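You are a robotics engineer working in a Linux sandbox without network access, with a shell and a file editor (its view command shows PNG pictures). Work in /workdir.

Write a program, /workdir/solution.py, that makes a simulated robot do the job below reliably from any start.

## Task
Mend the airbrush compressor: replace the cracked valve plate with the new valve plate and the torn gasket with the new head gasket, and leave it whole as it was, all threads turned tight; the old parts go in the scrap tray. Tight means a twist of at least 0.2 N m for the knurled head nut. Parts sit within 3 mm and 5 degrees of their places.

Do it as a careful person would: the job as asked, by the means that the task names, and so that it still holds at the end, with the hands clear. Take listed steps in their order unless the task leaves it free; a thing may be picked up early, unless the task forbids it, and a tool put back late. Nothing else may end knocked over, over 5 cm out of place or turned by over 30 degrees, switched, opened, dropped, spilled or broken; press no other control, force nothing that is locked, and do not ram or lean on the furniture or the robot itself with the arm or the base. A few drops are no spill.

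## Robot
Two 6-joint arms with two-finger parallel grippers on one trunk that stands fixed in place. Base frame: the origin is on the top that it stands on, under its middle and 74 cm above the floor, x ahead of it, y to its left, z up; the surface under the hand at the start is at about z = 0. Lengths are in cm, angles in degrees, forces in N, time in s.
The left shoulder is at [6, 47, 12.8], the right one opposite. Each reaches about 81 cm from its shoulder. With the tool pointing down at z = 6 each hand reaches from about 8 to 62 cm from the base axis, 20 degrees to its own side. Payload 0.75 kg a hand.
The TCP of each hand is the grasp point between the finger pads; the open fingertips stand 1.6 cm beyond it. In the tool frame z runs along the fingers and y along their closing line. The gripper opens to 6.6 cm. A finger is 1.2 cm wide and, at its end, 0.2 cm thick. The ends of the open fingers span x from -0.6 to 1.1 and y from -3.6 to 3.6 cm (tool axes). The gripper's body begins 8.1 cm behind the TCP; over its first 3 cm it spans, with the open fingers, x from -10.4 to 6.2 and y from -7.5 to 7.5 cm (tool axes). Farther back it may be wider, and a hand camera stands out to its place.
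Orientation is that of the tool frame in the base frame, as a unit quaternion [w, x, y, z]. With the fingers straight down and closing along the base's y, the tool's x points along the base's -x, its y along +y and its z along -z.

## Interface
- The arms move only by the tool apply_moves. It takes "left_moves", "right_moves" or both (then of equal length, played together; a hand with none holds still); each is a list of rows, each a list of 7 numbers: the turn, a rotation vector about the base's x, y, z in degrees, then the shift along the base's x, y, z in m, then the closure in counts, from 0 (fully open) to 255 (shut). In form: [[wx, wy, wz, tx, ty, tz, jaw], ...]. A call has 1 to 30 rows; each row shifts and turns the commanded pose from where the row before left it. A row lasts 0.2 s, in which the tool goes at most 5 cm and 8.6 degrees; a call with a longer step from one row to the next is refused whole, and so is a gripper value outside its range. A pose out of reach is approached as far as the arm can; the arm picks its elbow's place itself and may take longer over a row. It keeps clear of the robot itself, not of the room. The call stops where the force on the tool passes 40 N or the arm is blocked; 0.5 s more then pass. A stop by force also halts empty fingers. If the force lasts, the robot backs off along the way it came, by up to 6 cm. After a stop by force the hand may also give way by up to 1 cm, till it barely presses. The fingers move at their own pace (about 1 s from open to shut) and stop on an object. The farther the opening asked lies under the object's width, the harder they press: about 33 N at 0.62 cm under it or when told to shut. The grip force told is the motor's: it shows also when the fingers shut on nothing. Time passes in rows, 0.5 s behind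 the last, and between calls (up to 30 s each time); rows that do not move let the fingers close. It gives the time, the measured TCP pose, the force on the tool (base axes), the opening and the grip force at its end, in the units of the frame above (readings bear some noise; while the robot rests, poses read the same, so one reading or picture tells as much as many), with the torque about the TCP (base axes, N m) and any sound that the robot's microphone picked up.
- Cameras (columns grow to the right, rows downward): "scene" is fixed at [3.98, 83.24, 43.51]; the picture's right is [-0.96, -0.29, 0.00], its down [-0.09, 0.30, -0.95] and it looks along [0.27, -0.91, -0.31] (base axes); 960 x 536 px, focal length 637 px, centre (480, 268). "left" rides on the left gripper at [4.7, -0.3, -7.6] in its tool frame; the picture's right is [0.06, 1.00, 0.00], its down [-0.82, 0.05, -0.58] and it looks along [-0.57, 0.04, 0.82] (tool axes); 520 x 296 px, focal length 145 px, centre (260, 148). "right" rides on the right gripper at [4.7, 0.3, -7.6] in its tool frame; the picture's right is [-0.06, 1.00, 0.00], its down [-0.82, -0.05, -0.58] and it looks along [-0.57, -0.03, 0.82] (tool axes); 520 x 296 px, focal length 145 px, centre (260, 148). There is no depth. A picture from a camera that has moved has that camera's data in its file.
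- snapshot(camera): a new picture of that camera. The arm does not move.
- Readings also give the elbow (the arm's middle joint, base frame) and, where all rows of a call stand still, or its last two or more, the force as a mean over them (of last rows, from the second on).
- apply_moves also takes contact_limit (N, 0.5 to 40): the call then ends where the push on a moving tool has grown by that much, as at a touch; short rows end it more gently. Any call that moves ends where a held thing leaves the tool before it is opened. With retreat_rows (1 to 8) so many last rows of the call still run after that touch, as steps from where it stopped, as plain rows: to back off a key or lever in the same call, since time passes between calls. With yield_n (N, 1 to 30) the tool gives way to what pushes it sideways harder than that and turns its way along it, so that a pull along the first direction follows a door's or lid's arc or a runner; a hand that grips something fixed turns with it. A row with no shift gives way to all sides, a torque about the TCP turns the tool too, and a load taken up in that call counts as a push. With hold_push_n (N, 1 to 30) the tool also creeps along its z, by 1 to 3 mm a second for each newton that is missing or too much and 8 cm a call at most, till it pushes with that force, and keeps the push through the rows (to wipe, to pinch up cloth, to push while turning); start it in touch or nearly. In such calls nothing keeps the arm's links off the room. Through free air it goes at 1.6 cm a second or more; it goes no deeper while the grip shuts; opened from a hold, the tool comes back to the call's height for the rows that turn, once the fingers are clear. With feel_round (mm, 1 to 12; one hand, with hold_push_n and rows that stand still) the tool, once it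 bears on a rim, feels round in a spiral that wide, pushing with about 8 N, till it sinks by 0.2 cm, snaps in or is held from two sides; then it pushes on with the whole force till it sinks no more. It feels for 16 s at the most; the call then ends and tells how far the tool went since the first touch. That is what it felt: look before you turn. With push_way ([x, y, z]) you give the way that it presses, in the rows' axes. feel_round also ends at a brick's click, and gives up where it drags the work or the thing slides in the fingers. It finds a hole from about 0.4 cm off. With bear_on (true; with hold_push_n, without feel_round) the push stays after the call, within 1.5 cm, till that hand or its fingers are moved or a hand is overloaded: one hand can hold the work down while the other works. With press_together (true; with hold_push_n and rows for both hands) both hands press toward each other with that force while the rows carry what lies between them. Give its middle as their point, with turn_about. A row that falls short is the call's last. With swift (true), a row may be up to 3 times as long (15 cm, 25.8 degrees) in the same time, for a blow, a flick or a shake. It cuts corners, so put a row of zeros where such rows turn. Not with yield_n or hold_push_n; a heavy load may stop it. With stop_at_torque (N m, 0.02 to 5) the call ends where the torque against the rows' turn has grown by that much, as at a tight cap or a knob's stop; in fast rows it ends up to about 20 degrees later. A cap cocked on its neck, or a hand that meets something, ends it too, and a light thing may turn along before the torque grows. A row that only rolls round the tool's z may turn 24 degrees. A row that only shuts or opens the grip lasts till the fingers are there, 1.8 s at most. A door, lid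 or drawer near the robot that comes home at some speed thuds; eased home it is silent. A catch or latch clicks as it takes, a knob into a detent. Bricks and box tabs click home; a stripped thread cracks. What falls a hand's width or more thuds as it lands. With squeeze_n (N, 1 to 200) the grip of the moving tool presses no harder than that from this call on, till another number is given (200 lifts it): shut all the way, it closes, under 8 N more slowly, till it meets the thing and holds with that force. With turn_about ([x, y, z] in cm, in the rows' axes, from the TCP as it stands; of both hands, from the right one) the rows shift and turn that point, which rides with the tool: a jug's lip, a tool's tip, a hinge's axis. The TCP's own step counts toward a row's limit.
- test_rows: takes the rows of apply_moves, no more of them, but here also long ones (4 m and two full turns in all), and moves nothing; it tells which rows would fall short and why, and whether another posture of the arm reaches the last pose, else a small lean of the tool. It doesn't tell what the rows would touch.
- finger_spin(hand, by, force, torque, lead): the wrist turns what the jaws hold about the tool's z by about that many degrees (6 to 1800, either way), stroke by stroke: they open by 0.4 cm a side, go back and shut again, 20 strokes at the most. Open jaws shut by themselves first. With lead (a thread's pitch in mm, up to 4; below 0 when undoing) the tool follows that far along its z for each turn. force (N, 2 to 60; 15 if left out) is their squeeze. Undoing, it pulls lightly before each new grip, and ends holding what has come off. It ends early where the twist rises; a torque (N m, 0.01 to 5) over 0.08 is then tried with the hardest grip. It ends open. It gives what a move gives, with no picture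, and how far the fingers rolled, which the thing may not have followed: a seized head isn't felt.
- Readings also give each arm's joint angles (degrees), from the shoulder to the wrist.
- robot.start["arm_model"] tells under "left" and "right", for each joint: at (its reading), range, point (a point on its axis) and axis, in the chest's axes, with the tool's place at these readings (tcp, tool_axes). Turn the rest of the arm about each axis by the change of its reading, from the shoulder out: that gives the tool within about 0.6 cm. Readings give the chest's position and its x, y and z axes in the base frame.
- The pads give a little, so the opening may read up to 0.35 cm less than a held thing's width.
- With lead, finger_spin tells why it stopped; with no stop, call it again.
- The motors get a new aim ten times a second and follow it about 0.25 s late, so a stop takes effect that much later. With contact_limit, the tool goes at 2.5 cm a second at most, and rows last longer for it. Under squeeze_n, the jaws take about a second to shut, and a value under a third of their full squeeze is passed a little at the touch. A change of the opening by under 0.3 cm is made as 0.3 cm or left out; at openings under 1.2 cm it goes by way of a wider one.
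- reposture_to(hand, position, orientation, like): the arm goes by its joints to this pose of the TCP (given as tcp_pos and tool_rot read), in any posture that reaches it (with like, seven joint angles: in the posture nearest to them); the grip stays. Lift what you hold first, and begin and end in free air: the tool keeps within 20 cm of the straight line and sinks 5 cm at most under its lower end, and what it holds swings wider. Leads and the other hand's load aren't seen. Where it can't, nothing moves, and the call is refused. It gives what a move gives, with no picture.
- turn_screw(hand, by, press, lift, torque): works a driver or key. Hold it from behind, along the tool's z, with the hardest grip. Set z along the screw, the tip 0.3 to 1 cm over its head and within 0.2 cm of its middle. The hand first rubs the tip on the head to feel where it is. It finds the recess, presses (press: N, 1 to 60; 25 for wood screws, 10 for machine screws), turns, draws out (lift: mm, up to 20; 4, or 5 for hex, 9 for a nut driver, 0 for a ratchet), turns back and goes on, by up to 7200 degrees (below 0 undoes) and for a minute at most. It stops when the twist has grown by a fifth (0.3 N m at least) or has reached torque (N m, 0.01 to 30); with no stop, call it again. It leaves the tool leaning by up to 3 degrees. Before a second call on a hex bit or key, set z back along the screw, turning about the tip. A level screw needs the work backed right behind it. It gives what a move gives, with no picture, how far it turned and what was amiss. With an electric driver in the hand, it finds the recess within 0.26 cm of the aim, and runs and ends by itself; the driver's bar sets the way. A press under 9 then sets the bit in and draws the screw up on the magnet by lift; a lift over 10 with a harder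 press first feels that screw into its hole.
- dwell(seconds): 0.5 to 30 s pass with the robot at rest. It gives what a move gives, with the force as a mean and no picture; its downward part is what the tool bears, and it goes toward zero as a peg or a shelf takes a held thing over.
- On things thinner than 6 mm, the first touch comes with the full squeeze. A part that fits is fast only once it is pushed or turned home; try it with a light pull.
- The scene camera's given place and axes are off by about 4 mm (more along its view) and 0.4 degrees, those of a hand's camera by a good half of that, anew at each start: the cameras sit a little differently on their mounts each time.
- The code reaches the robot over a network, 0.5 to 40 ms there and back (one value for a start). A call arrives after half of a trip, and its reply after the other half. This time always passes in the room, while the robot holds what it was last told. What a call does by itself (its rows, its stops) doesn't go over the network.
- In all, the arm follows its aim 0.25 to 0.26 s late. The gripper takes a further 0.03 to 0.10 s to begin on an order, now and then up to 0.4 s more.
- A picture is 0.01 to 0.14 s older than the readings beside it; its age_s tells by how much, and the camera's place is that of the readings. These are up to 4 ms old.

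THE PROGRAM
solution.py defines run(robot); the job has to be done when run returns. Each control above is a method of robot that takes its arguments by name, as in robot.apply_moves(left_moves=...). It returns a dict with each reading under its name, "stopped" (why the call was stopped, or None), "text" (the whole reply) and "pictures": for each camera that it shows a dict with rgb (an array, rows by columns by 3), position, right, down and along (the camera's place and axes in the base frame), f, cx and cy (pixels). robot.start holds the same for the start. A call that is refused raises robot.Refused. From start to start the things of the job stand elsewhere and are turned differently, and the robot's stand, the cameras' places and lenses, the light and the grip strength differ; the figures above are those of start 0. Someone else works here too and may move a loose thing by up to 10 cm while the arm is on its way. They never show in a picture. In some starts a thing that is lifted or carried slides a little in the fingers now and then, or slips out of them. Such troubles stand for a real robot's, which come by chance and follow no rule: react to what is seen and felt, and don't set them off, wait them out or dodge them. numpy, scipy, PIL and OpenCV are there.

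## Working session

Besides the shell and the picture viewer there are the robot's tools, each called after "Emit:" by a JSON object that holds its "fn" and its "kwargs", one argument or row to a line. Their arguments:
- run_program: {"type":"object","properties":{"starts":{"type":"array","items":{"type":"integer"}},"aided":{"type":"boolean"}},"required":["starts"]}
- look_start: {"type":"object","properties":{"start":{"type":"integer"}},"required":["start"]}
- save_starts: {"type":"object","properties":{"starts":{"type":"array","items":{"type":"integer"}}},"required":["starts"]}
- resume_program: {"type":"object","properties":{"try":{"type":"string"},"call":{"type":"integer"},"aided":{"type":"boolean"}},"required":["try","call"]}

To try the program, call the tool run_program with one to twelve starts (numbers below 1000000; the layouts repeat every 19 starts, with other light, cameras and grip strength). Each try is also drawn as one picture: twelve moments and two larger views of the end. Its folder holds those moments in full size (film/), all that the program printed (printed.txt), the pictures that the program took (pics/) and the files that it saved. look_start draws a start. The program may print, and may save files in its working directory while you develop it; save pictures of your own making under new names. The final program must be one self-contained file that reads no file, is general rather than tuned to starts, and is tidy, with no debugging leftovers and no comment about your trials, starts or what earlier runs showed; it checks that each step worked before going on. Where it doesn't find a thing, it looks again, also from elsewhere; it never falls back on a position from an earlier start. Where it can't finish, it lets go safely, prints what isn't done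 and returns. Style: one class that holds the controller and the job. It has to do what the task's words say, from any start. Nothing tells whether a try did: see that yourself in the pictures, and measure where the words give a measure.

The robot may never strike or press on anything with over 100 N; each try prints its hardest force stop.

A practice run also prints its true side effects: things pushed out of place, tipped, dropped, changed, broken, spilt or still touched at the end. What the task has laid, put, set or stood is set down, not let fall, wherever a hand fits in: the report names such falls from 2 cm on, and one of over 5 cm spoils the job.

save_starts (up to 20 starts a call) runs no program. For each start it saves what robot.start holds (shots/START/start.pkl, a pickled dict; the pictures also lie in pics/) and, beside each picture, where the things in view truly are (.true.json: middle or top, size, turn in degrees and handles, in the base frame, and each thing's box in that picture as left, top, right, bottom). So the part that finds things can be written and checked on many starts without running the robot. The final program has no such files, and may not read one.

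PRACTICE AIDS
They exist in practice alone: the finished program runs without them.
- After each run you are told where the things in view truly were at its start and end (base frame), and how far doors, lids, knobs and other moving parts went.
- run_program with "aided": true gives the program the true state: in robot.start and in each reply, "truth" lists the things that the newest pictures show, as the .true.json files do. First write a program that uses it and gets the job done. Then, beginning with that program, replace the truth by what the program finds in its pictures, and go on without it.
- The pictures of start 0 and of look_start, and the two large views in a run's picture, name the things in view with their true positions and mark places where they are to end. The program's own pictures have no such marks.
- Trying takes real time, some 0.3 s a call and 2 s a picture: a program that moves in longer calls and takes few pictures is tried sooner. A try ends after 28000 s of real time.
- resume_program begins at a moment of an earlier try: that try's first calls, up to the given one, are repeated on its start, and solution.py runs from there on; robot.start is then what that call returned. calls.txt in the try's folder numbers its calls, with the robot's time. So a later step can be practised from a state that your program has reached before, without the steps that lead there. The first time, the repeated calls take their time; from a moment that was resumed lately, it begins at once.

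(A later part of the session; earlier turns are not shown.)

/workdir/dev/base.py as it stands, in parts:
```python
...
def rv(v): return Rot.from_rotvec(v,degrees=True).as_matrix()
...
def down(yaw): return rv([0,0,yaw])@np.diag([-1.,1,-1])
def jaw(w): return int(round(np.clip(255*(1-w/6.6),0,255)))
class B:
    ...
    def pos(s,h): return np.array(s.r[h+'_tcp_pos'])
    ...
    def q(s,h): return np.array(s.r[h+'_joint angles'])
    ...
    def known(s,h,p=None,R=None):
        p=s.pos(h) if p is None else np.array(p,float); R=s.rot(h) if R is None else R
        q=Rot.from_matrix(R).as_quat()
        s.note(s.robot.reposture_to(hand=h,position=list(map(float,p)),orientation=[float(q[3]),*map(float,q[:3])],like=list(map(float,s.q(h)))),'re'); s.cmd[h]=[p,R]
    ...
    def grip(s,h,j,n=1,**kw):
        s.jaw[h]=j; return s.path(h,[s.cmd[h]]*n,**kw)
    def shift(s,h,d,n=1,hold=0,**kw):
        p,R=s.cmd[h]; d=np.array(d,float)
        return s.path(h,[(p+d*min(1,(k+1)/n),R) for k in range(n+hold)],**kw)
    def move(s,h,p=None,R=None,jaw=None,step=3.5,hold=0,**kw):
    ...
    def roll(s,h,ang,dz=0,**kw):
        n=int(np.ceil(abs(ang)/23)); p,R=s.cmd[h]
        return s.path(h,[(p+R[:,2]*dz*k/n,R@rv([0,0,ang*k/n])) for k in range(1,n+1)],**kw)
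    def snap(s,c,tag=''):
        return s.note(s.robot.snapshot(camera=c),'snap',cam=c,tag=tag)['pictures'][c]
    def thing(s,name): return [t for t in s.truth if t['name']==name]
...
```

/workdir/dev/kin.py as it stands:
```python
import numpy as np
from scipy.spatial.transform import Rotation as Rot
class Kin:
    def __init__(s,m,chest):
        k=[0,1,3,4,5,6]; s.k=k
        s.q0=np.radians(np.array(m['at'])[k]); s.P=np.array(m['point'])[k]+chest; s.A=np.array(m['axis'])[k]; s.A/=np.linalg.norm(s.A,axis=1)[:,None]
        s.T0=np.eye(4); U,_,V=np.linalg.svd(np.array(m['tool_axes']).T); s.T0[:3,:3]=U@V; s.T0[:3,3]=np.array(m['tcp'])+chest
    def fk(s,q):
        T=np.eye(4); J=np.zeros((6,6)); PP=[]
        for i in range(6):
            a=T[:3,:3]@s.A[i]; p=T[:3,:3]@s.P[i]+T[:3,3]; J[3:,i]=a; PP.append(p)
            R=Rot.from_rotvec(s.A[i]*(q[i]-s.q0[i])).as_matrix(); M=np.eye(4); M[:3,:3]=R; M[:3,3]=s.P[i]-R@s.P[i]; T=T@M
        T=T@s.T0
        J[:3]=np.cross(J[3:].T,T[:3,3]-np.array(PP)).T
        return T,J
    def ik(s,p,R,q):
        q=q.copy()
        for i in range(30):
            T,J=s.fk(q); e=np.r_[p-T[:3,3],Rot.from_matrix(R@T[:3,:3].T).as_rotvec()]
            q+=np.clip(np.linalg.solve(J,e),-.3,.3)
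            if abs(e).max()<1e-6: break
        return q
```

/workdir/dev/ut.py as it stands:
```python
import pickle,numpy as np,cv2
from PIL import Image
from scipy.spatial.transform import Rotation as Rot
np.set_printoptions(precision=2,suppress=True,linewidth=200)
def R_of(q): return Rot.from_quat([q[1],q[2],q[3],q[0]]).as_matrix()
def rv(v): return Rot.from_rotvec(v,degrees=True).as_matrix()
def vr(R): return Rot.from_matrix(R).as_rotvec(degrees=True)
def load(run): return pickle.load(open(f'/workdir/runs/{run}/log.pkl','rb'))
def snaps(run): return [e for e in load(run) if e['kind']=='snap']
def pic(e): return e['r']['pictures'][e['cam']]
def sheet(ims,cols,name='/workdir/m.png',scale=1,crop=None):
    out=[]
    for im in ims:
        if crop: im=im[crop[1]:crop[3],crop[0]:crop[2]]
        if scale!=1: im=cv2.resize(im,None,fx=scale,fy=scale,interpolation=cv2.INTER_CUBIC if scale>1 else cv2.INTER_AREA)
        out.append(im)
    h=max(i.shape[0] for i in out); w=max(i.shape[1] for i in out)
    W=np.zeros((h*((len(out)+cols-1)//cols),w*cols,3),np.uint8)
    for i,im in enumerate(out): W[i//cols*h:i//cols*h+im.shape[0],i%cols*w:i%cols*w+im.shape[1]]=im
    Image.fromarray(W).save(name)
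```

```bash
cd /workdir; cut -c1-200 runs/011_start0/printed.txt | head -120; cd dev; python -c "
from ut import *
S=snaps('011_start0')
sheet([pic(e)['rgb'] for e in S[1:17]],4,scale=2,crop=(160,0,360,200))"
```

```text
13 grip 361.6  [28.46 28.01  2.61] z [-1.92  1.97] j7 -55.4 F [0.5, 0.2, -0.3] [0.04, 0.08, 0.01] 4.96 12.5
   T [('valve ', [28.3, 27.8, 2.0], -95.0, 0)]
   T [('valve ', [28.2, 27.8, 21.2], -94.0, 0)]
16  363.3  [28.37 27.91 21.78] z [-2.07  2.3 ] j7 -55.4 F [0.7, 1.2, -3.5] [-0.07, -0.01, -0.07] 4.96 12.4
   T [('valve ', [29.4, 3.0, 21.1], -106.0, 2)]
18  365.5  [29.71  3.25 21.47] z [-2.56  3.52] j7 -46.6 F [-5.3, 11.0, -6.6] [0.02, -0.06, -0.02] 4.96 12.1
TRY 0 0 0
   T [('valve ', [29.3, 2.5, 19.4], -106.0, 2)]
24  370.1  [29.56  2.8  19.77] z [-2.56  3.66] j7 -45.4 F [5.9, -8.4, 2.6] [0.05, 0.02, -0.05] 4.96 12.0
   T [('valve ', [29.3, 2.6, 18.9], -105.0, 2)]
26  371.3  [29.6   2.85 19.28] z [-2.49  3.57] j7 -45.4 F [4.5, -6.6, 3.3] [0.08, 0.06, -0.03] 4.96 12.5
   T [('valve ', [29.3, 2.6, 18.1], -105.0, 2)]
27  372.4  [29.61  2.87 18.45] z [-2.7   3.84] j7 -45.4 F [6.7, -9.3, 3.5] [0.06, 0.07, -0.07] 4.96 12.0
   T [('valve ', [29.3, 2.6, 17.4], -105.0, 2)]
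28  373.6  [29.6   2.88 17.74] z [-2.74  4.1 ] j7 -45.4 F [6.3, -10.6, 3.1] [0.07, 0.02, -0.01] 4.96 12.5
   T [('valve ', [29.3, 2.6, 16.6], -105.0, 2)]
29  374.7  [29.61  2.87 16.97] z [-2.88  4.28] j7 -45.3 F [6.7, -11.7, 1.9] [0.06, 0.01, -0.02] 4.96 12.7
TRY 0.1 0 0
   T [('valve ', [29.3, 2.5, 19.8], -106.0, 2)]
37  380.7  [29.58  2.77 20.15] z [-2.58  3.5 ] j7 -45.4 F [4.1, -7.8, 2.2] [0.11, 0.0, -0.02] 4.96 12.4
   T [('valve ', [29.3, 2.6, 18.8], -106.0, 2)]
39  381.9  [29.64  2.85 19.17] z [-2.74  4.1 ] j7 -45.3 F [5.1, -10.3, 3.6] [0.09, 0.0, 0.02] 4.96 12.5
   T [('valve ', [29.3, 2.6, 17.9], -106.0, 2)]
40  383.0  [29.63  2.87 18.26] z [-2.9   4.12] j7 -45.3 F [7.1, -11.4, 2.6] [0.06, 0.08, -0.07] 4.96 12.5
   T [('valve ', [29.3, 2.6, 17.3], -106.0, 2)]
41  384.1  [29.64  2.84 17.7 ] z [-2.74  4.1 ] j7 -45.3 F [8.2, -11.9, 2.1] [0.04, 0.04, -0.01] 4.96 13.2
   T [('valve ', [29.3, 2.6, 16.7], -106.0, 2)]
42  385.3  [29.62  2.89 17.04] z [-2.74  4.1 ] j7 -45.3 F [7.6, -13.6, 1.9] [0.08, 0.01, -0.07] 4.96 12.7
TRY 0.2 0 0
   T [('valve ', [29.3, 2.3, 19.6], -106.0, 1)]
50  391.2  [29.57  2.59 20.03] z [-2.29  3.29] j7 -45.1 F [2.3, -5.5, 2.9] [0.1, 0.04, 0.06] 4.96 12.6
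   T [('valve ', [29.3, 2.3, 19.4], -106.0, 1)]
52  392.4  [29.58  2.58 19.78] z [-2.18  2.95] j7 -45.1 F [3.7, -9.7, 9.5] [0.16, -0.03, 0.11] 4.96 12.9
   T [('valve ', [29.3, 2.3, 19.4], -106.0, 1)]
53  393.5  [29.58  2.59 19.76] z [-1.87  2.33] j7 -45.1 F [3.5, -7.6, 11.8] [0.15, -0.04, 0.11] 4.96 12.1
   T [('valve ', [29.3, 2.3, 19.4], -106.0, 0)]
54  394.7  [29.58  2.6  19.75] z [-1.45  1.77] j7 -45.1 F [1.8, -5.9, 14.7] [0.17, -0.04, 0.14] 4.96 12.4
   T [('valve ', [29.3, 2.3, 19.4], -106.0, 0)]
55  395.8  [29.57  2.64 19.63] z [-1.23  1.08] j7 -45.2 F [1.9, -5.2, 17.4] [0.15, -0.01, 0.07] 4.99 14.0
TRY 0.3 0 0
   T [('valve ', [29.3, 2.3, 20.3], -106.0, 1)]
63  402.0  [29.62  2.59 20.5 ] z [-2.18  2.95] j7 -45.2 F [-1.7, 2.3, -0.6] [0.05, 0.01, -0.03] 4.96 12.6
   T [('valve ', [29.4, 2.1, 19.7], -106.0, 1)]
65  403.1  [29.69  2.42 19.9 ] z [-2.18  2.95] j7 -45.2 F [2.2, -4.3, 2.5] [0.07, 0.07, -0.01] 4.96 12.7
   T [('valve ', [29.4, 2.1, 19.4], -106.0, 1)]
66  404.3  [29.72  2.41 19.59] z [-2.07  2.6 ] j7 -45.2 F [5.5, -9.2, 10.7] [0.14, 0.01, 0.04] 4.96 12.2
   T [('valve ', [29.4, 2.1, 19.4], -106.0, 1)]
67  405.4  [29.72  2.42 19.58] z [-1.61  1.8 ] j7 -45.2 F [4.3, -6.7, 13.5] [0.12, 0.02, 0.08] 4.96 12.4
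   T [('valve ', [29.4, 2.1, 19.4], -106.0, 0)]
68  406.6  [29.72  2.43 19.56] z [-1.3   1.18] j7 -45.2 F [3.0, -5.9, 16.5] [0.08, 0.01, 0.01] 4.96 12.9
TRY 0 0.1 0
   T [('valve ', [29.5, 2.6, 20.2], -106.0, 2)]
76  412.5  [29.81  2.88 20.36] z [-2.45  3.31] j7 -45.4 F [3.2, -5.9, 2.2] [0.04, 0.05, 0.0] 4.96 12.1
   T [('valve ', [29.5, 2.6, 19.4], -105.0, 2)]
78  413.7  [29.81  2.8  19.55] z [-2.59  3.5 ] j7 -45.4 F [6.0, -10.7, 6.3] [-0.01, 0.09, 0.01] 4.96 13.0
   T [('valve ', [29.5, 2.6, 19.3], -105.0, 2)]
79  414.8  [29.77  2.83 19.52] z [-2.34  2.97] j7 -45.4 F [2.9, -5.9, 6.5] [0.05, 0.04, 0.0] 4.96 12.4
   T [('valve ', [29.4, 2.7, 18.7], -105.0, 11)]
80  416.0  [29.69  2.91 18.86] z [-2.47  3.16] j7 -45.4 F [2.1, -5.1, 4.6] [0.03, 0.09, 0.03] 4.96 12.8
   T [('valve ', [29.4, 2.7, 18.4], -105.0, 12)]
81  417.1  [29.68  2.94 18.51] z [-2.34  2.97] j7 -45.4 F [2.9, -7.4, 9.6] [0.13, 0.09, 0.05] 4.96 12.4
TRY 0 0.2 0
   T [('valve ', [29.6, 2.5, 20.0], -106.0, 2)]
89  423.1  [29.9   2.83 20.12] z [-2.68  3.28] j7 -46.2 F [2.6, -4.2, 2.4] [0.09, 0.02, -0.1] 4.96 12.1
   T [('valve ', [29.6, 2.5, 19.4], -106.0, 2)]
91  424.3  [29.94  2.79 19.49] z [-2.55  3.1 ] j7 -46.1 F [5.8, -10.5, 7.9] [0.09, 0.07, -0.13] 4.96 12.4
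   T [('valve ', [29.6, 2.5, 19.4], -106.0, 1)]
92  425.4  [29.95  2.79 19.49] z [-2.38  2.66] j7 -46.1 F [3.3, -7.0, 12.2] [0.09, 0.11, -0.13] 4.96 11.8
   T [('valve ', [29.6, 2.5, 19.4], -106.0, 1)]
93  426.5  [29.95  2.8  19.48] z [-1.97  2.11] j7 -46.1 F [3.5, -5.4, 13.9] [0.11, 0.11, -0.09] 4.96 12.2
   T [('valve ', [29.7, 2.5, 19.4], -106.0, 2)]
94  427.7  [29.91  2.8  19.42] z [-1.52  1.3 ] j7 -46.0 F [2.6, -5.3, 17.1] [0.05, 0.15, -0.08] 4.96 12.5
TRY 0 0.3 0
   T [('valve ', [29.6, 2.7, 19.6], -106.0, 16)]
102  434.1  [29.86  2.98 19.01] z [-2.8   4.05] j7 -46.7 F [1.4, -1.7, -1.4] [-0.11, -0.02, -0.07] 4.63 15.0
   T [('valve ', [29.6, 2.6, 19.4], -106.0, 15)]
104  435.2  [29.92  2.87 18.84] z [-2.62  3.62] j7 -46.7 F [6.3, -11.7, 5.6] [0.13, 0.05, -0.08] 4.65 15.1
   T [('valve ', [29.6, 2.5, 19.3], -106.0, 15)]
105  436.4  [29.92  2.88 18.71] z [-2.31  2.99] j7 -46.7 F [5.5, -10.1, 9.2] [0.16, 0.07, -0.05] 4.63 14.9
   T [('valve ', [29.6, 2.5, 19.3], -106.0, 15)]
106  437.5  [29.93  2.89 18.67] z [-2.    2.37] j7 -46.7 F [5.2, -7.9, 10.7] [0.07, 0.08, -0.03] 4.63 14.1
   T [('valve ', [29.4, 2.6, 18.8], -106.0, 21)]
107  439.1  [29.73  2.9  17.96] z [-2.34  2.83] j7 -46.7 F [2.1, -5.0, 10.5] [0.16, -0.08, 0.09] 4.5 15.7
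TRY 0 0 2
   T [('valve ', [29.3, 2.8, 20.2], -104.0, 21)]
115  445.3  [29.6   3.13 19.4 ] z [-2.75  3.81] j7 -44.0 F [-1.7, 2.2, -2.2] [0.08, 0.07, 0.01] 4.51 16.1
   T [('valve ', [29.4, 2.6, 19.7], -104.0, 21)]
117  446.5  [29.68  2.94 18.83] z [-2.64  3.46] j7 -44.0 F [3.9, -6.9, 2.0] [0.03, 0.07, 0.01] 4.51 16.0
   T [('valve ', [29.4, 2.6, 19.3], -105.0, 23)]
118  447.6  [29.7   2.89 18.37] z [-2.47  3.44] j7 -44.0 F [6.3, -10.4, 7.0] [0.1, 0.09, -0.04] 4.49 15.6
   T [('valve ', [29.3, 2.5, 19.2], -105.0, 23)]
119  448.8  [29.66  2.86 18.24] z [-2.15  2.83] j7 -44.0 F [5.7, -10.8, 8.5] [0.07, -0.03, -0.02] 4.49 14.7
   T [('valve ', [29.3, 2.5, 19.2], -105.0, 23)]
120  449.9  [29.67  2.86 18.21] z [-1.82  2.21] j7 -44.0 F [4.3, -6.3, 11.4] [-0.02, 0.02, -0.03] 4.47 14.6
TRY 0 0 4
   T [('valve ', [29.3, 2.8, 20.6], -102.0, 25)]
128  456.1  [29.63  3.13 19.66] z [-3.1   3.53] j7 -41.6 F [-5.6, 8.2, -5.3] [-0.07, -0.04, 0.05] 4.46 14.7
   T [('valve ', [29.5, 2.6, 20.4], -102.0, 24)]
130  457.2  [29.79  2.93 19.44] z [-2.66  3.16] j7 -41.6 F [2.9, -6.4, 1.9] [0.09, 0.09, 0.0] 4.46 14.0
   T [('valve ', [29.5, 2.6, 19.6], -102.0, 25)]
131  458.4  [29.78  2.95 18.63] z [-2.8   3.33] j7 -41.6 F [4.8, -9.8, 5.4] [-0.01, 0.03, 0.02] 4.46 14.0
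   T [('valve ', [29.5, 2.6, 19.4], -101.0, 28)]
132  460.1  [29.85  2.95 18.32] z [-2.52  2.97] j7 -41.6 F [1.7, -3.2, 2.9] [-0.15, 0.03, 0.0] 4.33 15.0
STOP stopped in row 3 (left hand): the held thing left the tool; the commanded pose is now the measured one []
   T [('valve ', [30.3, 3.3, 14.3], -104.0, 90)]
133  462.3 stopped in row 3 (left hand): the held thing left the tool; the commanded pose is now the  [30.58  3.24 17.2 ] z [-2.09  3.32] j7 -41.6 F [3.1, -0.4, 0.3] [0.05, -0.01, -0.06] 0.85 9.7
STOP stopped in row 1 (left hand): the held thing left the tool; the commanded pose is now the measured one []
TRY 0 0 6
   T [('valve ', [41.7, -1.9, 0.4], -92.0, 180)]
141  470.4  [22.63  3.52 28.94] z [-2.39  4.38] j7 -35.0 F [3.0, -6.2, 2.0] [-0.09, 0.0, 0.01] 0.0 25.9
   T [('valve ', [41.7, -1.9, 0.4], -92.0, 180)]
143  471.8  [22.53  3.58 28.34] z [-2.41  4.22] j7 -35.0 F [5.4, -13.2, 7.1] [0.03, 0.03, 0.0] 0.0 26.2
   T [('valve ', [41.7, -1.9, 0.4], -92.0, 180)]
144  472.9  [22.54  3.56 27.82] z [-2.41  4.22] j7 -35.0 F [5.3, -13.0, 7.2] [0.03, 0.07, 0.02] 0.0 26.2
   T [('valve ', [41.7, -1.9, 0.4], -92.0, 180)]
145  474.1  [22.56  3.6  27.13] z [-2.41  4.22] j7 -35.0 F [5.3, -13.2, 5.8] [0.07, 0.07, 0.06] 0.0 26.2
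   T [('valve ', [41.7, -1.9, 0.4], -92.0, 180)]
146  475.2  [22.51  3.68 26.62] z [-2.42  4.21] j7 -35.0 F [5.9, -13.5, 5.9] [0.07, 0.05, 0.04] 0.0 26.1
```

View /workdir/m.png

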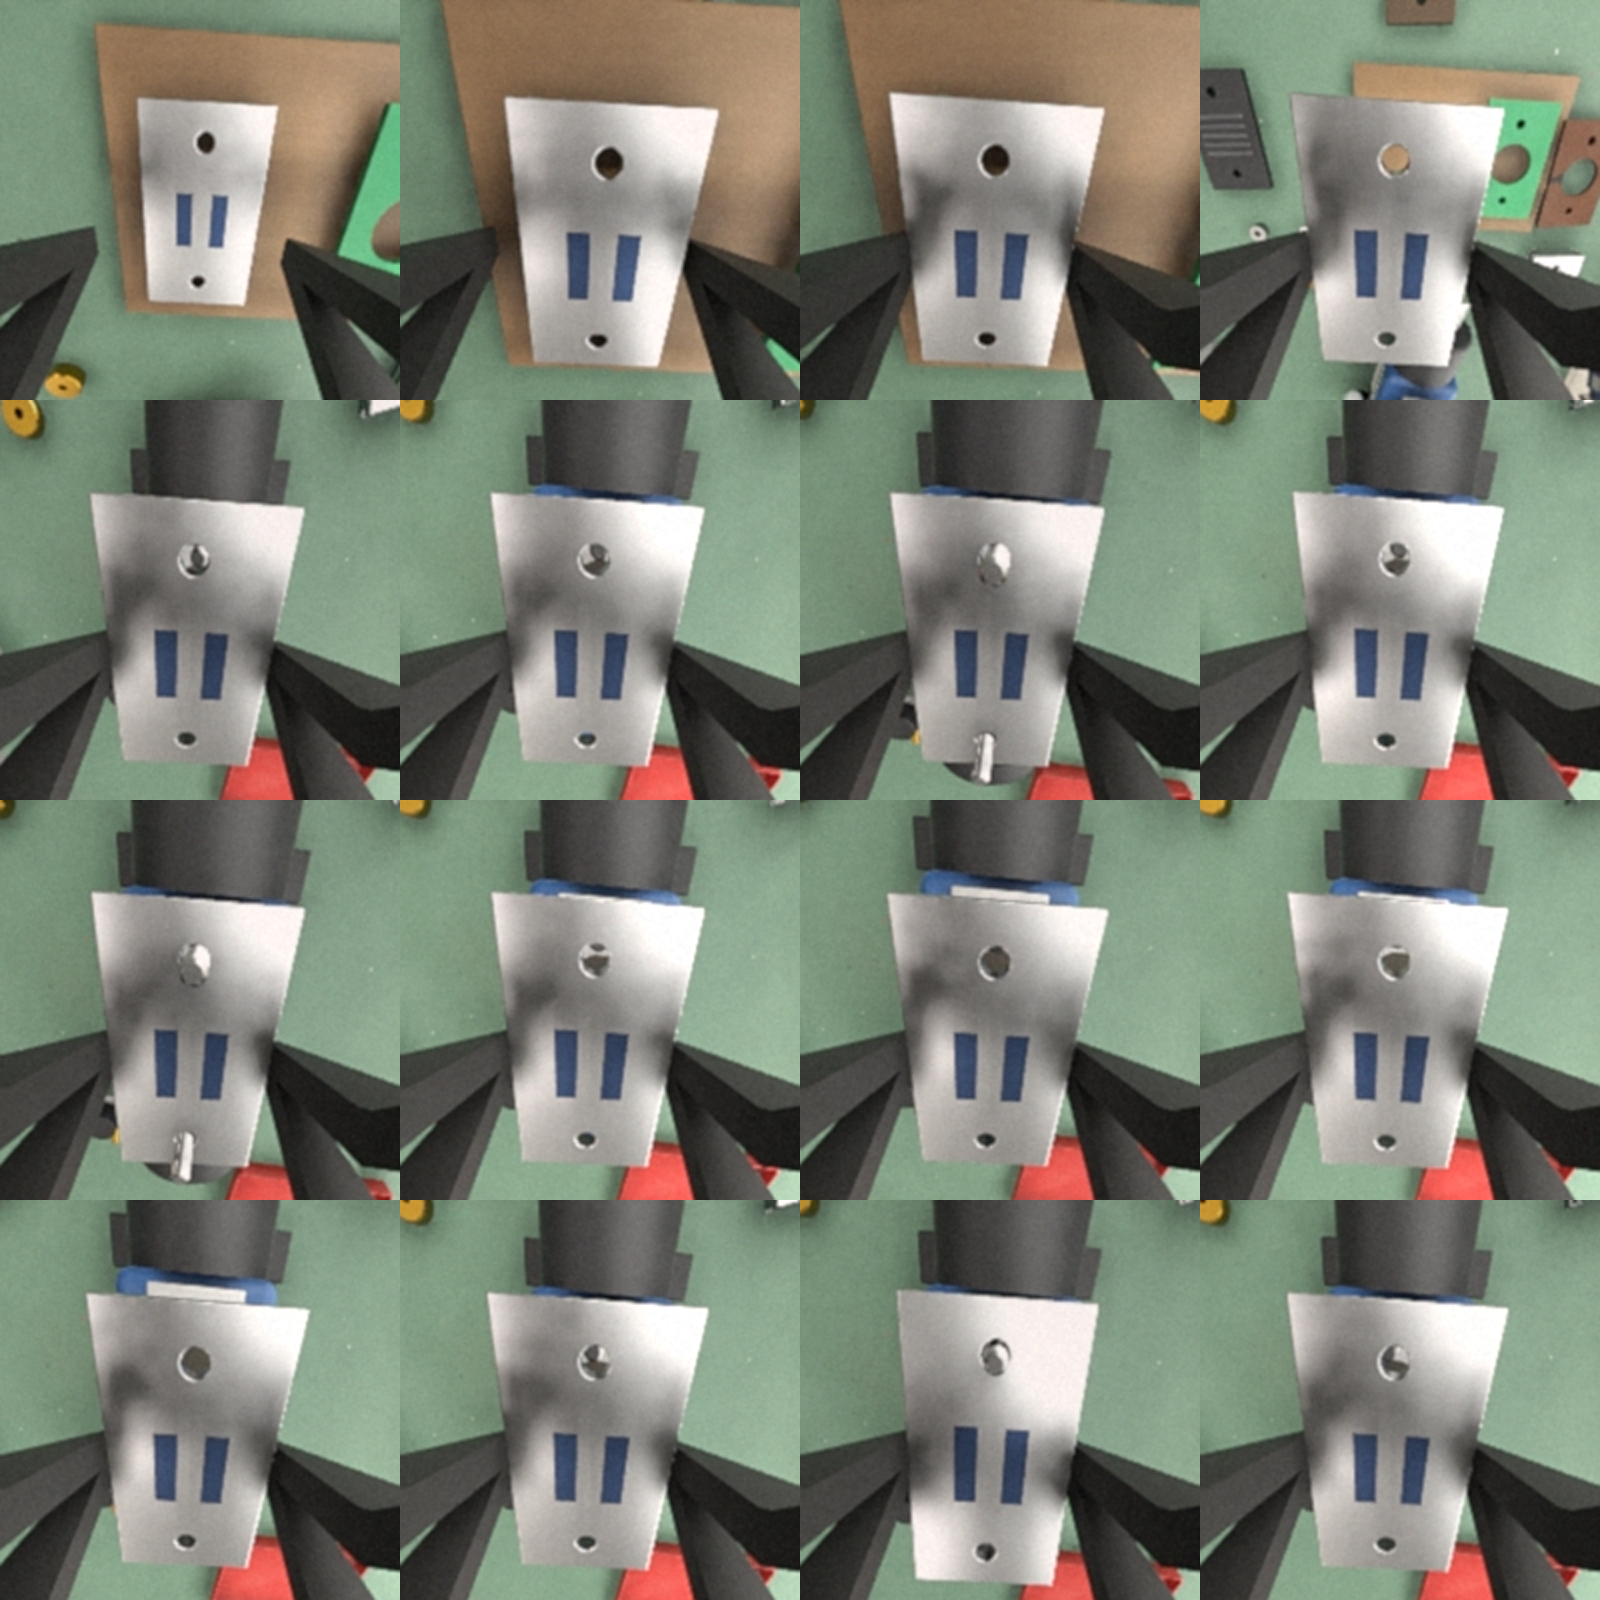

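```bash
cd /workdir/dev; cat > a4.py <<'E'
from ut import *
from kin import Kin
st=pickle.load(open('/workdir/shots/0/start.pkl','rb'))
print(st['arm_model']['left'])
K=Kin(st['arm_model']['left'],np.array(st['chest position']))
L=load('011_start0')
for i,e in enumerate(L[:75]):
    if e['kind']!='move': continue
    r=e['r']; q=np.radians(np.array(r['left_joint angles'])[K.k])
    qm=K.ik(np.array(r['left_tcp_pos']),R_of(r['left_tool_rot']),q); qc=K.ik(*e['cmd'],q)
    print(i,np.degrees(qm),np.degrees(qc-qm))
print(L[5]['r']['text'])
E
python a4.py; cat e5.py; cat e4.py
```

```text
{'at': [60.14, 24.81, 0.01, 31.01, 0.03, 125.39, 59.85], 'range': [[-175.0, 175.0], [-104.0, 70.0], [0.0, 0.0], [2.0, 178.0], [-175.0, 175.0], [-105.0, 126.0], [-175.0, 175.0]], 'point': [[6.0, 47.0, -4.8], [6.0, 47.0, 0.0], [6.0, 47.0, 0.0], [14.96, 31.39, 24.73], [23.2, 17.04, 35.97], [27.32, 9.87, 41.58], [27.21, 10.06, 31.11]], 'axis': [[0.0, 0.0, -1.0], [0.8672, 0.4979, 0.0], [0.0, 0.0, 0.0], [0.8672, 0.4979, 0.0], [-0.412, 0.7175, -0.5617], [0.8673, 0.4977, -0.0004], [0.0109, -0.0182, 0.9998]], 'slides': [False, False, False, False, False, False, False], 'tcp': [27.11, 10.23, 21.61], 'tool_axes': [[-0.9999, 0.0045, 0.0102], [0.0046, 0.9998, 0.0182], [-0.0101, 0.0182, -0.9998]]}
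2 [ 40.9   -1.56 123.82  -0.59  60.7  -54.85] [-0.42 -0.23  0.29  0.09 -0.34 -0.47]
3 [ 40.53  -1.58 124.07  -0.61  60.47 -55.2 ] [-0.48 -0.44  0.32  0.22 -0.44 -0.59]
5 [ 40.46   3.87 127.8   -0.69  51.3  -55.14] [ 0.01 -0.21 -0.08  0.13  0.02 -0.08]
6 [ 40.48   3.92 127.85  -0.69  51.19 -55.12] [ 0.01 -0.48 -0.21  0.27  0.14 -0.17]
7 [ 40.53   3.98 127.79  -0.67  51.08 -55.08] [-0.05 -0.8  -0.29  0.39  0.38 -0.3 ]
8 [ 40.44   3.94 127.78  -0.58  51.48 -55.23] [-0.01 -1.09 -0.37  0.41  0.22 -0.28]
9 [ 40.4    3.93 127.76  -0.16  51.68 -55.3 ] [ 0.07 -1.35 -0.41  0.01 -0.15 -0.18]
10 [ 40.44   3.67 127.76  -0.38  51.45 -55.44] [ 0.1  -1.34 -0.46 -0.16 -0.3   0.03]
12 [ 40.41   3.63 127.73  -0.36  51.41 -55.48] [ 0.13 -1.3  -0.43 -0.18 -0.26  0.07]
14 [ 40.77 -10.26 103.46  -0.42  89.89 -55.35] [ 0.01 -1.01 -1.36  0.01  0.06 -0.16]
16 [ 61.34  35.39  40.01   0.55 108.95 -46.62] [ 0.24 -0.49 -1.25  0.03  0.04  0.32]
18 [ 61.43  35.35  41.75   0.71 106.64 -46.6 ] [ 0.41 -0.85  0.07 -0.12 -0.33  0.54]
19 [ 61.57  35.23  44.66   0.74 104.9  -46.49] [ 0.36 -1.89 -0.2  -0.14 -0.04  0.5 ]
20 [ 61.59  35.42  42.23   0.59 107.39 -45.48] [ 0.27 -1.58 -0.62  0.06 -0.2   0.47]
21 [ 61.59  35.32  41.72   0.62 107.41 -45.47] [ 0.22 -1.09 -0.6   0.02 -0.13  0.41]
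22 [ 61.6   35.48  41.42   0.58 107.21 -45.38] [ 0.26 -1.3   0.57  0.07 -0.75  0.36]
23 [ 61.75  35.31  43.49   0.51 105.67 -45.35] [ 0.16 -1.91  0.67  0.13 -0.59  0.37]
25 [ 61.69  34.78  45.35   0.49 104.22 -45.34] [ 0.22 -1.8   0.68  0.15 -0.6   0.34]
26 [ 61.65  34.69  47.13   0.53 102.87 -45.38] [ 0.26 -2.05  0.66  0.1  -0.66  0.36]
27 [ 61.69  34.63  48.63   0.46 101.68 -45.3 ] [ 0.22 -2.27  0.81  0.17 -0.84  0.27]
28 [ 61.67  34.66  50.07   0.49 100.44 -45.33] [ 0.24 -2.54  0.93  0.14 -0.92  0.28]
30 [ 61.66  34.6   43.43   0.62 106.43 -45.41] [ 0.25 -0.8  -0.95  0.02 -0.07  0.44]
31 [ 61.67  35.08  42.67   0.63 106.69 -45.3 ] [ 0.28 -0.72 -0.79  0.02 -0.3   0.37]
32 [ 61.69  35.38  42.45   0.63 106.62 -45.29] [ 0.24 -0.67 -0.98  0.01 -0.17  0.34]
33 [ 61.7   35.7   41.96   0.63 106.79 -45.37] [ 0.16 -0.87 -0.7   0.01 -0.24  0.35]
34 [ 61.75  35.52  42.01   0.5  106.82 -45.35] [ 0.09 -0.97 -0.46  0.14 -0.29  0.31]
35 [ 61.7   35.72  41.71   0.6  106.79 -45.28] [ 0.12 -1.54  0.48  0.04 -0.53  0.21]
36 [ 61.71  35.55  42.32   0.62 106.47 -45.27] [ 0.08 -1.73  0.5   0.02 -0.48  0.17]
38 [ 61.67  35.45  44.43   0.45 105.06 -45.46] [ 0.12 -2.08  0.35  0.18 -0.58  0.35]
39 [ 61.61  35.01  46.96   0.58 103.06 -45.34] [ 0.18 -2.03 -0.35  0.04 -0.03  0.21]
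40 [ 61.67  34.78  48.44   0.45 101.72 -45.32] [ 0.12 -2.11 -0.12  0.17 -0.08  0.18]
41 [ 61.66  34.41  50.36   0.45 100.18 -45.34] [ 0.13 -2.01 -0.41  0.17  0.12  0.18]
43 [ 61.65  35.08  41.81   0.48 107.36 -45.29] [ 0.15 -0.81 -0.75  0.16 -0.05  0.21]
44 [ 61.89  35.32  41.55   0.41 106.8  -45.14] [ 0.12 -0.78  0.21  0.24 -0.47  0.26]
45 [ 61.86  35.09  43.74   0.46 105.18 -45.1 ] [ 0.04 -1.15 -0.15  0.18 -0.08  0.11]
46 [ 61.9   35.15  43.65   0.43 105.8  -45.06] [-0.09 -1.16 -0.92  0.21  0.12 -0.02]
47 [ 61.89  35.42  41.52   0.5  107.3  -45.04] [-0.17 -0.55 -1.12  0.14  0.07 -0.11]
48 [ 61.88  35.46  41.85   0.44 106.59 -45.15] [-0.25 -0.43 -0.95  0.19  0.11 -0.11]
49 [ 61.88  35.61  42.42   0.46 105.98 -45.14] [-0.35 -1.04 -0.33  0.17 -0.01 -0.22]
51 [ 61.85  35.06  43.87   0.52 104.73 -45.17] [-0.32 -0.95  0.21  0.1  -0.28 -0.21]
52 [ 61.84  34.21  45.35   0.53 103.39 -45.03] [-0.3  -0.49  0.57  0.08 -0.4  -0.37]
53 [ 61.87  33.42  46.73   0.43 102.13 -45.09] [-0.34 -0.02  0.92  0.18 -0.54 -0.32]
54 [ 61.81  32.46  48.59   0.55 100.51 -45.14] [-0.28  0.67  0.67  0.06 -0.27 -0.29]
56 [ 61.88  35.39  41.81   0.49 107.04 -45.22] [-0.35 -0.36 -1.49  0.14  0.25 -0.13]
57 [ 61.78  35.37  41.99   0.62 106.17 -45.2 ] [-0.22 -0.39 -0.8   0.01  0.3  -0.13]
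58 [ 61.77  35.4   43.38   0.57 105.22 -45.16] [-0.19 -1.23  0.01  0.06 -0.14 -0.16]
59 [ 61.81  35.37  43.45   0.5  105.53 -45.21] [-0.21 -1.35 -0.58  0.12  0.22 -0.09]
60 [ 61.8   35.51  42.5    0.56 106.68 -45.19] [-0.17 -0.82 -1.59  0.08  0.35 -0.06]
61 [ 61.83  35.63  41.48   0.47 107.02 -45.18] [-0.12 -0.28 -1.72  0.16  0.52  0.02]
62 [ 61.8   35.63  41.46   0.52 106.57 -45.2 ] [-0.07 -0.34 -0.81  0.12  0.13  0.05]
64 [ 61.82  35.81  42.31   0.52 105.54 -45.19] [-0.09 -1.03  0.41  0.11 -0.4   0.02]
65 [ 61.78  35.25  43.89   0.58 104.16 -45.23] [-0.04 -0.9   0.74  0.05 -0.51  0.05]
66 [ 61.78  34.15  45.79   0.56 102.43 -45.15] [-0.04 -0.15  0.63  0.07 -0.21 -0.04]
67 [ 61.77  33.34  47.22   0.57 101.12 -45.17] [-0.03  0.36  0.87  0.05 -0.27 -0.04]
69 [ 61.81  36.46  39.86   0.49 107.92 -45.19] [-0.07 -0.67 -1.09  0.15  0.16  0.06]
70 [ 61.79  36.35  41.98   0.54 106.24 -45.21] [-0.35 -2.07  0.42  0.08 -0.29 -0.24]
71 [ 61.49  35.79  42.68   0.55 106.34 -45.44] [-0.31 -2.52  0.52  0.06 -0.17 -0.27]
72 [ 61.46  35.41  42.92   0.56 106.59 -45.47] [-0.21 -2.27 -0.1   0.05  0.08 -0.17]
73 [ 61.48  35.39  42.73   0.5  107.16 -45.46] [-0.16 -1.75 -0.96  0.12  0.07 -0.1 ]
74 [ 61.43  35.34  41.67   0.63 107.57 -45.47] [-0.08 -0.79 -1.49 -0.01  0.35 -0.06]
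time: 356.3
left_tcp_pos: [28.46, 28.09, 2.46]
left_tool_rot: [-0.026, 0.743, 0.669, 0.001]
left_wrist_force: [0.5, -0.9, 2.3]
left_ft_torque: [0.04, 0.05, -0.03]
left_grip_width: 6.55
left_finger_force: 0.1
left_joint angles: [40.4, 3.9, 0.0, 127.7, -0.6, 51.4, -55.1]
left_elbow: [12.09, 41.79, 42.29]
right_tcp_pos: [29.96, -40.29, 33.46]
right_tool_rot: [-0.006, -0.003, 1.0, 0.001]
right_wrist_force: [0.0, -0.4, 0.7]
right_ft_torque: [-0.02, 0.02, 0.01]
right_grip_width: 6.6
right_finger_force: 0.1
right_joint angles: [15.4, -17.1, 0.0, 87.2, 0.3, 110.6, 15.1]
right_elbow: [3.01, -47.81, 43.21]
left joints allow a turn about the tool's z of: [120.0, -230.0]
chest position: [0.01, -0.01, 12.82]
chest axes: [[1.0, 0.0, 0.0], [0.0, 1.0, 0.0], [0.0, 0.0, 1.0]]
stops so far: 2, the hardest at 50 N
def run(robot):
    b=B(robot)
    try: go(b)
    finally: b.save()
def go(b):
    h='left'; st=b.robot.start
    K=Kin(st['arm_model'][h],np.array(st['chest position']))
    b.move('right',[30,-40,33])
    R=down(-100); p=np.array([29,5,24.])
    b.move(h,p,R)
    q=Rot.from_matrix(R).as_quat()
    r=b.call('reposture_to',h,hand=h,position=list(map(float,p)),orientation=[float(q[3]),*map(float,q[:3])])
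    qm=lambda: K.ik(b.pos(h),b.rot(h),np.radians(np.array(b.r[h+'_joint angles'])[K.k]))
    qc=K.ik(p,R,qm()); q0=qc.copy()
    print('off',np.degrees(qc-qm()))
    for k,stp in enumerate([.15]*10+[-.15]*20+[.15]*14+[0]*3+[-2,0,0,2,0,0,.5,-.5,.5,-.5,1,-1,1,-1]):
        qc=qc+np.radians(stp)*np.array([1,1,-1,1,1,1])
        T,_=K.fk(qc); r=b.move(h,T[:3,3],T[:3,:3])
        print('%.2f'%np.degrees(qc-q0)[0],np.degrees(qm()-q0)*[1,1,-1,1,1,1],r[h+'_wrist_force'],r[h+'_ft_torque'])
def run(robot):
    b=B(robot)
    try: go(b)
    finally: b.save()
def go(b):
    h='left'
    b.move(h,jaw=255,squeeze_n=200); b.show(h,'grip')
    for i in range(8):
        roll(b,h,-5); b.show(h,'roll'); b.tell('knurled head nut','airbrush compressor')
    for i in range(4):
        r=roll(b,h,-40); b.show(h,'roll'); b.tell('knurled head nut','airbrush compressor'); print(r['left_joint angles'])
    for k in range(6):
        b.move(h,jaw=jaw(3.8)); roll(b,h,270); b.show(h,'back'); b.snap(h)
        b.move(h,jaw=255); b.show(h,'grip')
        for i in range(3):
            roll(b,h,-90); b.show(h,'roll'); b.tell('knurled head nut')
```

```bash
cd /workdir/dev; cat > a5.py <<'E'
from ut import *
import json
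ims=[]
for s in range(19):
    st=pickle.load(open(f'/workdir/shots/{s}/start.pkl','rb'))
    T=json.load(open(f'/workdir/shots/{s}/pics/000_scene.true.json'))['things']
    b=[t for t in T if t['name']=='airbrush compressor']
    im=st['pictures']['scene']['rgb']
    if not b or 'box' not in b[0]: ims.append(np.zeros((240,310,3),'u1')); continue
    l,t,r,bb=b[0]['box']; cx,cy=(l+r)//2,(t+bb)//2; w=max(r-l,(bb-t)*310/240)*1.15
    M=np.array([[310/w,0,155-cx*310/w],[0,310/w,120-cy*310/w]])
    ims.append(cv2.warpAffine(im,M,(310,240),flags=cv2.INTER_CUBIC))
sheet(ims,5)
E
python a5.py
```

```text
(no output)
```

View /workdir/m.png

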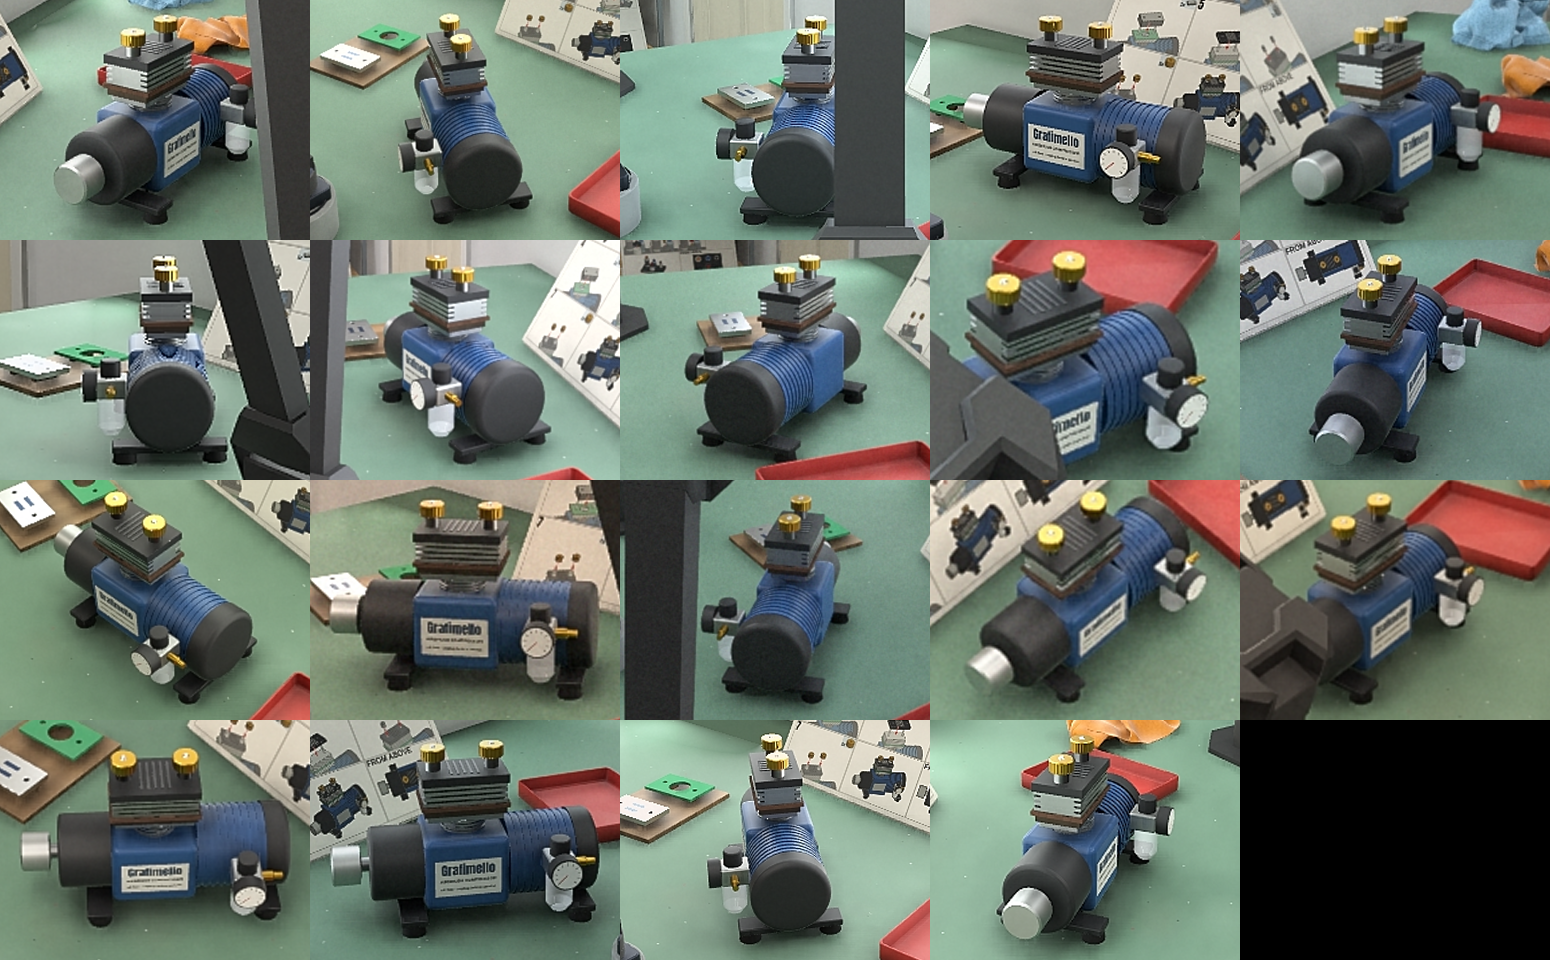

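```bash
cd /workdir; grep -n "77.9\|165.5" runs/010_start0/calls.txt; cat > dev/e9.py <<'E'
dR=rv([2,1.8,-2]); name='knurled head nut'
def cen(b): 
    t=max(b.thing(name),key=lambda t:t['centre'][1]); return np.array(t['centre']),t['yaw'],t['tilt']
def servo(b,h,goal,n=6):
    for i in range(n):
        c,y,t=cen(b); e=goal-c
        if np.linalg.norm(e[:2])<.06 and abs(e[2])<.25: break
        b.move(h,b.cmd[h][0]+e)
def say(b,tag=''):
    r=b.r; h='left'; print(tag,r['time'],b.pos(h),'j7',b.q(h)[6],r[h+'_wrist_force'],r[h+'_ft_torque'],r[h+'_grip_width'],cen(b),(r['stopped'] or '')[:80],[l for l in r['text'].split('\n') if 'sound' in l or 'hear' in l])
def go(b):
    h='left'; b.known(h,[30.5,6,23],dR@down(-106)); b.snap(h); b.roll(h,b.q(h)[6]-160)
    C=np.array([30.2,5.6,20.1])
    for dx in (.3,.2,.1):
        servo(b,h,C+[dx,0,0]); say(b,'TRY %g'%dx); b.snap(h,'try')
        p0=b.cmd[h][0].copy()
        for k in range(5):
            b.shift(h,[0,0,-.4],n=2); say(b)
        b.snap(h,'in')
        if dx>.15: b.move(h,p0+[0,0,.5],step=.7)
    for i in range(7):
        for k in range(4):
            r=b.roll(h,80,dz=80/3600,stop_at_torque=.2); say(b,'turn %d'%i)
            if r['stopped']: break
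        if r['stopped']: break
        b.grip(h,jaw(3.6)); say(b,'open'); b.roll(h,b.q(h)[6]-160); b.grip(h,255,squeeze_n=20)
    b.snap(h,'tight'); b.known(h)
    for k in range(12):
        b.roll(h,2); say(b,'more')
    b.grip(h,jaw(3.6)); b.shift(h,[0,0,4]); b.snap(h)
E
cat dev/base.py dev/e9.py > solution.py
```

```text
38:38 77.9 s apply_moves
86:86 165.5 s apply_moves
87:87 165.5 s snapshot
```

Emit:
{"fn": "resume_program", "kwargs": {
  "try": "010_start0",
  "call": 38,
  "aided": true
}}

```text
start 0: the program ran to its end; ended at 139 s after 66 calls; force stops 0; side effects: cp nut0 on the floor; picture: runs/012_start0/film.png
truly, at the start (base frame, cm): airbrush compressor middle [27.9, 3.1, 9.5], turned -106.0 degrees; valve plate middle [28.7, 27.9, 2.0], turned -94.0 degrees; head gasket middle [38.3, 27.3, 1.9], turned -94.0 degrees; cylinder head middle [29.3, 2.7, 14.2], turned -106.0 degrees; head cover middle [29.3, 2.7, 15.9], turned -106.0 degrees; spacer sleeve middle [30.2, 5.6, 16.9], turned -106.0 degrees; spacer sleeve middle [28.5, -0.3, 16.9], turned -106.0 degrees; knurled head nut middle [30.2, 5.6, 18.1], turned -106.0 degrees; knurled head nut middle [28.5, -0.3, 18.1], turned -106.0 degrees; cracked valve plate middle [29.3, 2.7, 12.2], turned -106.0 degrees; torn gasket middle [29.3, 2.7, 12.8], turned -106.0 degrees; scrap tray inside top [35.2, -29.5, 0.4], turned -111.0 degrees; spares board middle [33.5, 27.6, 0.8], turned -94.0 degrees; scrap tray middle [35.2, -29.5, 1.3], turned -111.0 degrees; compressor leaflet middle [62.6, 0.0, 13.3], turned -90.0 degrees
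truly, at the end (base frame, cm): airbrush compressor middle [27.9, 3.1, 9.5], turned -106.0 degrees; valve plate middle [28.7, 27.9, 2.0], turned -94.0 degrees; head gasket middle [38.3, 27.3, 1.9], turned -94.0 degrees; cylinder head middle [29.3, 2.7, 14.2], turned -106.0 degrees; head cover middle [29.3, 2.7, 15.9], turned -106.0 degrees; spacer sleeve middle [30.3, 5.6, 16.9], turned -106.0 degrees; spacer sleeve middle [28.5, -0.3, 16.9], turned -106.0 degrees; knurled head nut middle [28.5, -0.3, 18.1], turned -106.0 degrees; cracked valve plate middle [29.3, 2.7, 12.2], turned -106.0 degrees; torn gasket middle [29.3, 2.7, 12.8], turned -106.0 degrees; scrap tray inside top [35.2, -29.5, 0.4], turned -111.0 degrees; spares board middle [33.5, 27.6, 0.8], turned -94.0 degrees; polishing cloth middle [33.8, -52.4, 1.7], its own corners [[34.6, -53.3, 0.1], [39.1, -43.9, 0.1], [36.4, -45.2, 3.4], [26.4, -65.6, 0.1]], 26% lying open; scrap tray middle [35.2, -29.5, 1.3], turned -111.0 degrees; compressor leaflet middle [62.6, 0.0, 13.3], turned -90.0 degrees
0 113.2 [30.2   5.52 20.61] j7 79.8 [-3.2, 1.0, 12.2] [-0.08, 0.06, 0.13] 2.34 (array([30.1,  5.1, 19.6]), -134.0, 5)  []
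turn 0 114.6 [30.03  5.58 20.63] j7 -0.2 [-5.4, 4.1, 11.1] [0.1, 0.02, 0.13] 2.35 (array([29.8,  4.9, 19.7]), 145.0, 3)  []
turn 0 115.9 [30.17  5.59 20.56] j7 -80.2 [-2.3, -1.5, 13.9] [0.13, 0.11, 0.09] 2.34 (array([29.7,  4.9, 19.6]), 65.0, 1)  []
turn 0 117.2 [30.1   5.57 20.51] j7 -160.2 [-5.2, 3.5, 10.2] [-0.08, 0.0, 0.12] 2.34 (array([29.6,  5.2, 19.7]), -14.0, 2)  []
open 118.2 [30.85  5.78 19.52] j7 -160.6 [0.2, -2.3, 3.3] [0.05, 0.09, 0.06] 3.64 (array([8.7, 6.6, 2.5]), -149.0, 49)  ['heard: thud']
STOP stopped in row 4 (left hand): the held thing left the tool; the commanded pose is now the measured one []
turn 1 126.1 [29.88  5.49 19.08] j7 80.1 [-0.5, 1.9, -1.7] [-0.02, 0.02, -0.04] 0.0 (array([-189.3,  211.1,  -72.8]), 49.0, 90) stopped in row 4 (left hand): the held thing left the tool; the commanded pose i []
more 127.7 [29.79  5.45 18.88] j7 78.3 [0.0, -2.8, 7.6] [0.06, 0.0, 0.09] 0.0 (array([-189.3,  211.1,  -72.8]), 49.0, 90)  []
more 128.4 [29.74  5.44 18.8 ] j7 76.5 [-0.5, -1.5, 4.8] [0.06, 0.02, 0.08] 0.0 (array([-189.3,  211.1,  -72.8]), 49.0, 90)  []
more 129.1 [29.72  5.43 18.77] j7 74.4 [-1.8, 1.4, 2.9] [-0.03, -0.12, 0.07] 0.0 (array([-189.3,  211.1,  -72.8]), 49.0, 90)  []
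more 129.9 [29.67  5.44 18.68] j7 72.5 [-3.2, 3.7, 1.6] [-0.03, -0.09, 0.1] 0.0 (array([-189.3,  211.1,  -72.8]), 49.0, 90)  []
more 130.7 [29.65  5.46 18.66] j7 70.7 [0.2, -1.4, 4.9] [0.02, -0.02, 0.07] 0.0 (array([-189.3,  211.1,  -72.8]), 49.0, 90)  []
more 131.4 [29.54  5.42 18.49] j7 68.6 [0.6, -3.0, 6.1] [-0.08, -0.01, 0.14] 0.0 (array([-189.3,  211.1,  -72.8]), 49.0, 90)  []
more 132.2 [29.52  5.43 18.49] j7 66.4 [-2.3, 1.7, 2.7] [0.02, -0.12, 0.13] 0.0 (array([-189.3,  211.1,  -72.8]), 49.0, 90)  []
more 132.9 [29.49  5.45 18.49] j7 64.4 [-0.9, -0.4, 5.5] [-0.13, -0.07, 0.12] 0.0 (array([-189.3,  211.1,  -72.8]), 49.0, 90)  []
more 133.7 [29.46  5.47 18.5 ] j7 62.2 [-3.4, 1.4, 3.3] [-0.07, -0.08, 0.11] 0.0 (array([-189.3,  211.1,  -72.8]), 49.0, 90)  []
more 134.5 [29.44  5.49 18.5 ] j7 60.6 [-4.2, 3.8, 1.7] [-0.14, -0.03, 0.12] 0.0 (array([-189.3,  211.1,  -72.8]), 49.0, 90)  []
more 135.2 [29.42  5.52 18.5 ] j7 58.6 [-4.1, 3.9, 1.9] [-0.13, -0.02, 0.09] 0.0 (array([-189.3,  211.1,  -72.8]), 49.0, 90)  []
more 135.9 [29.4   5.53 18.5 ] j7 56.6 [-1.6, 1.2, 7.0] [-0.15, -0.08, 0.19] 0.0 (array([-189.3,  211.1,  -72.8]), 49.0, 90)  []
```

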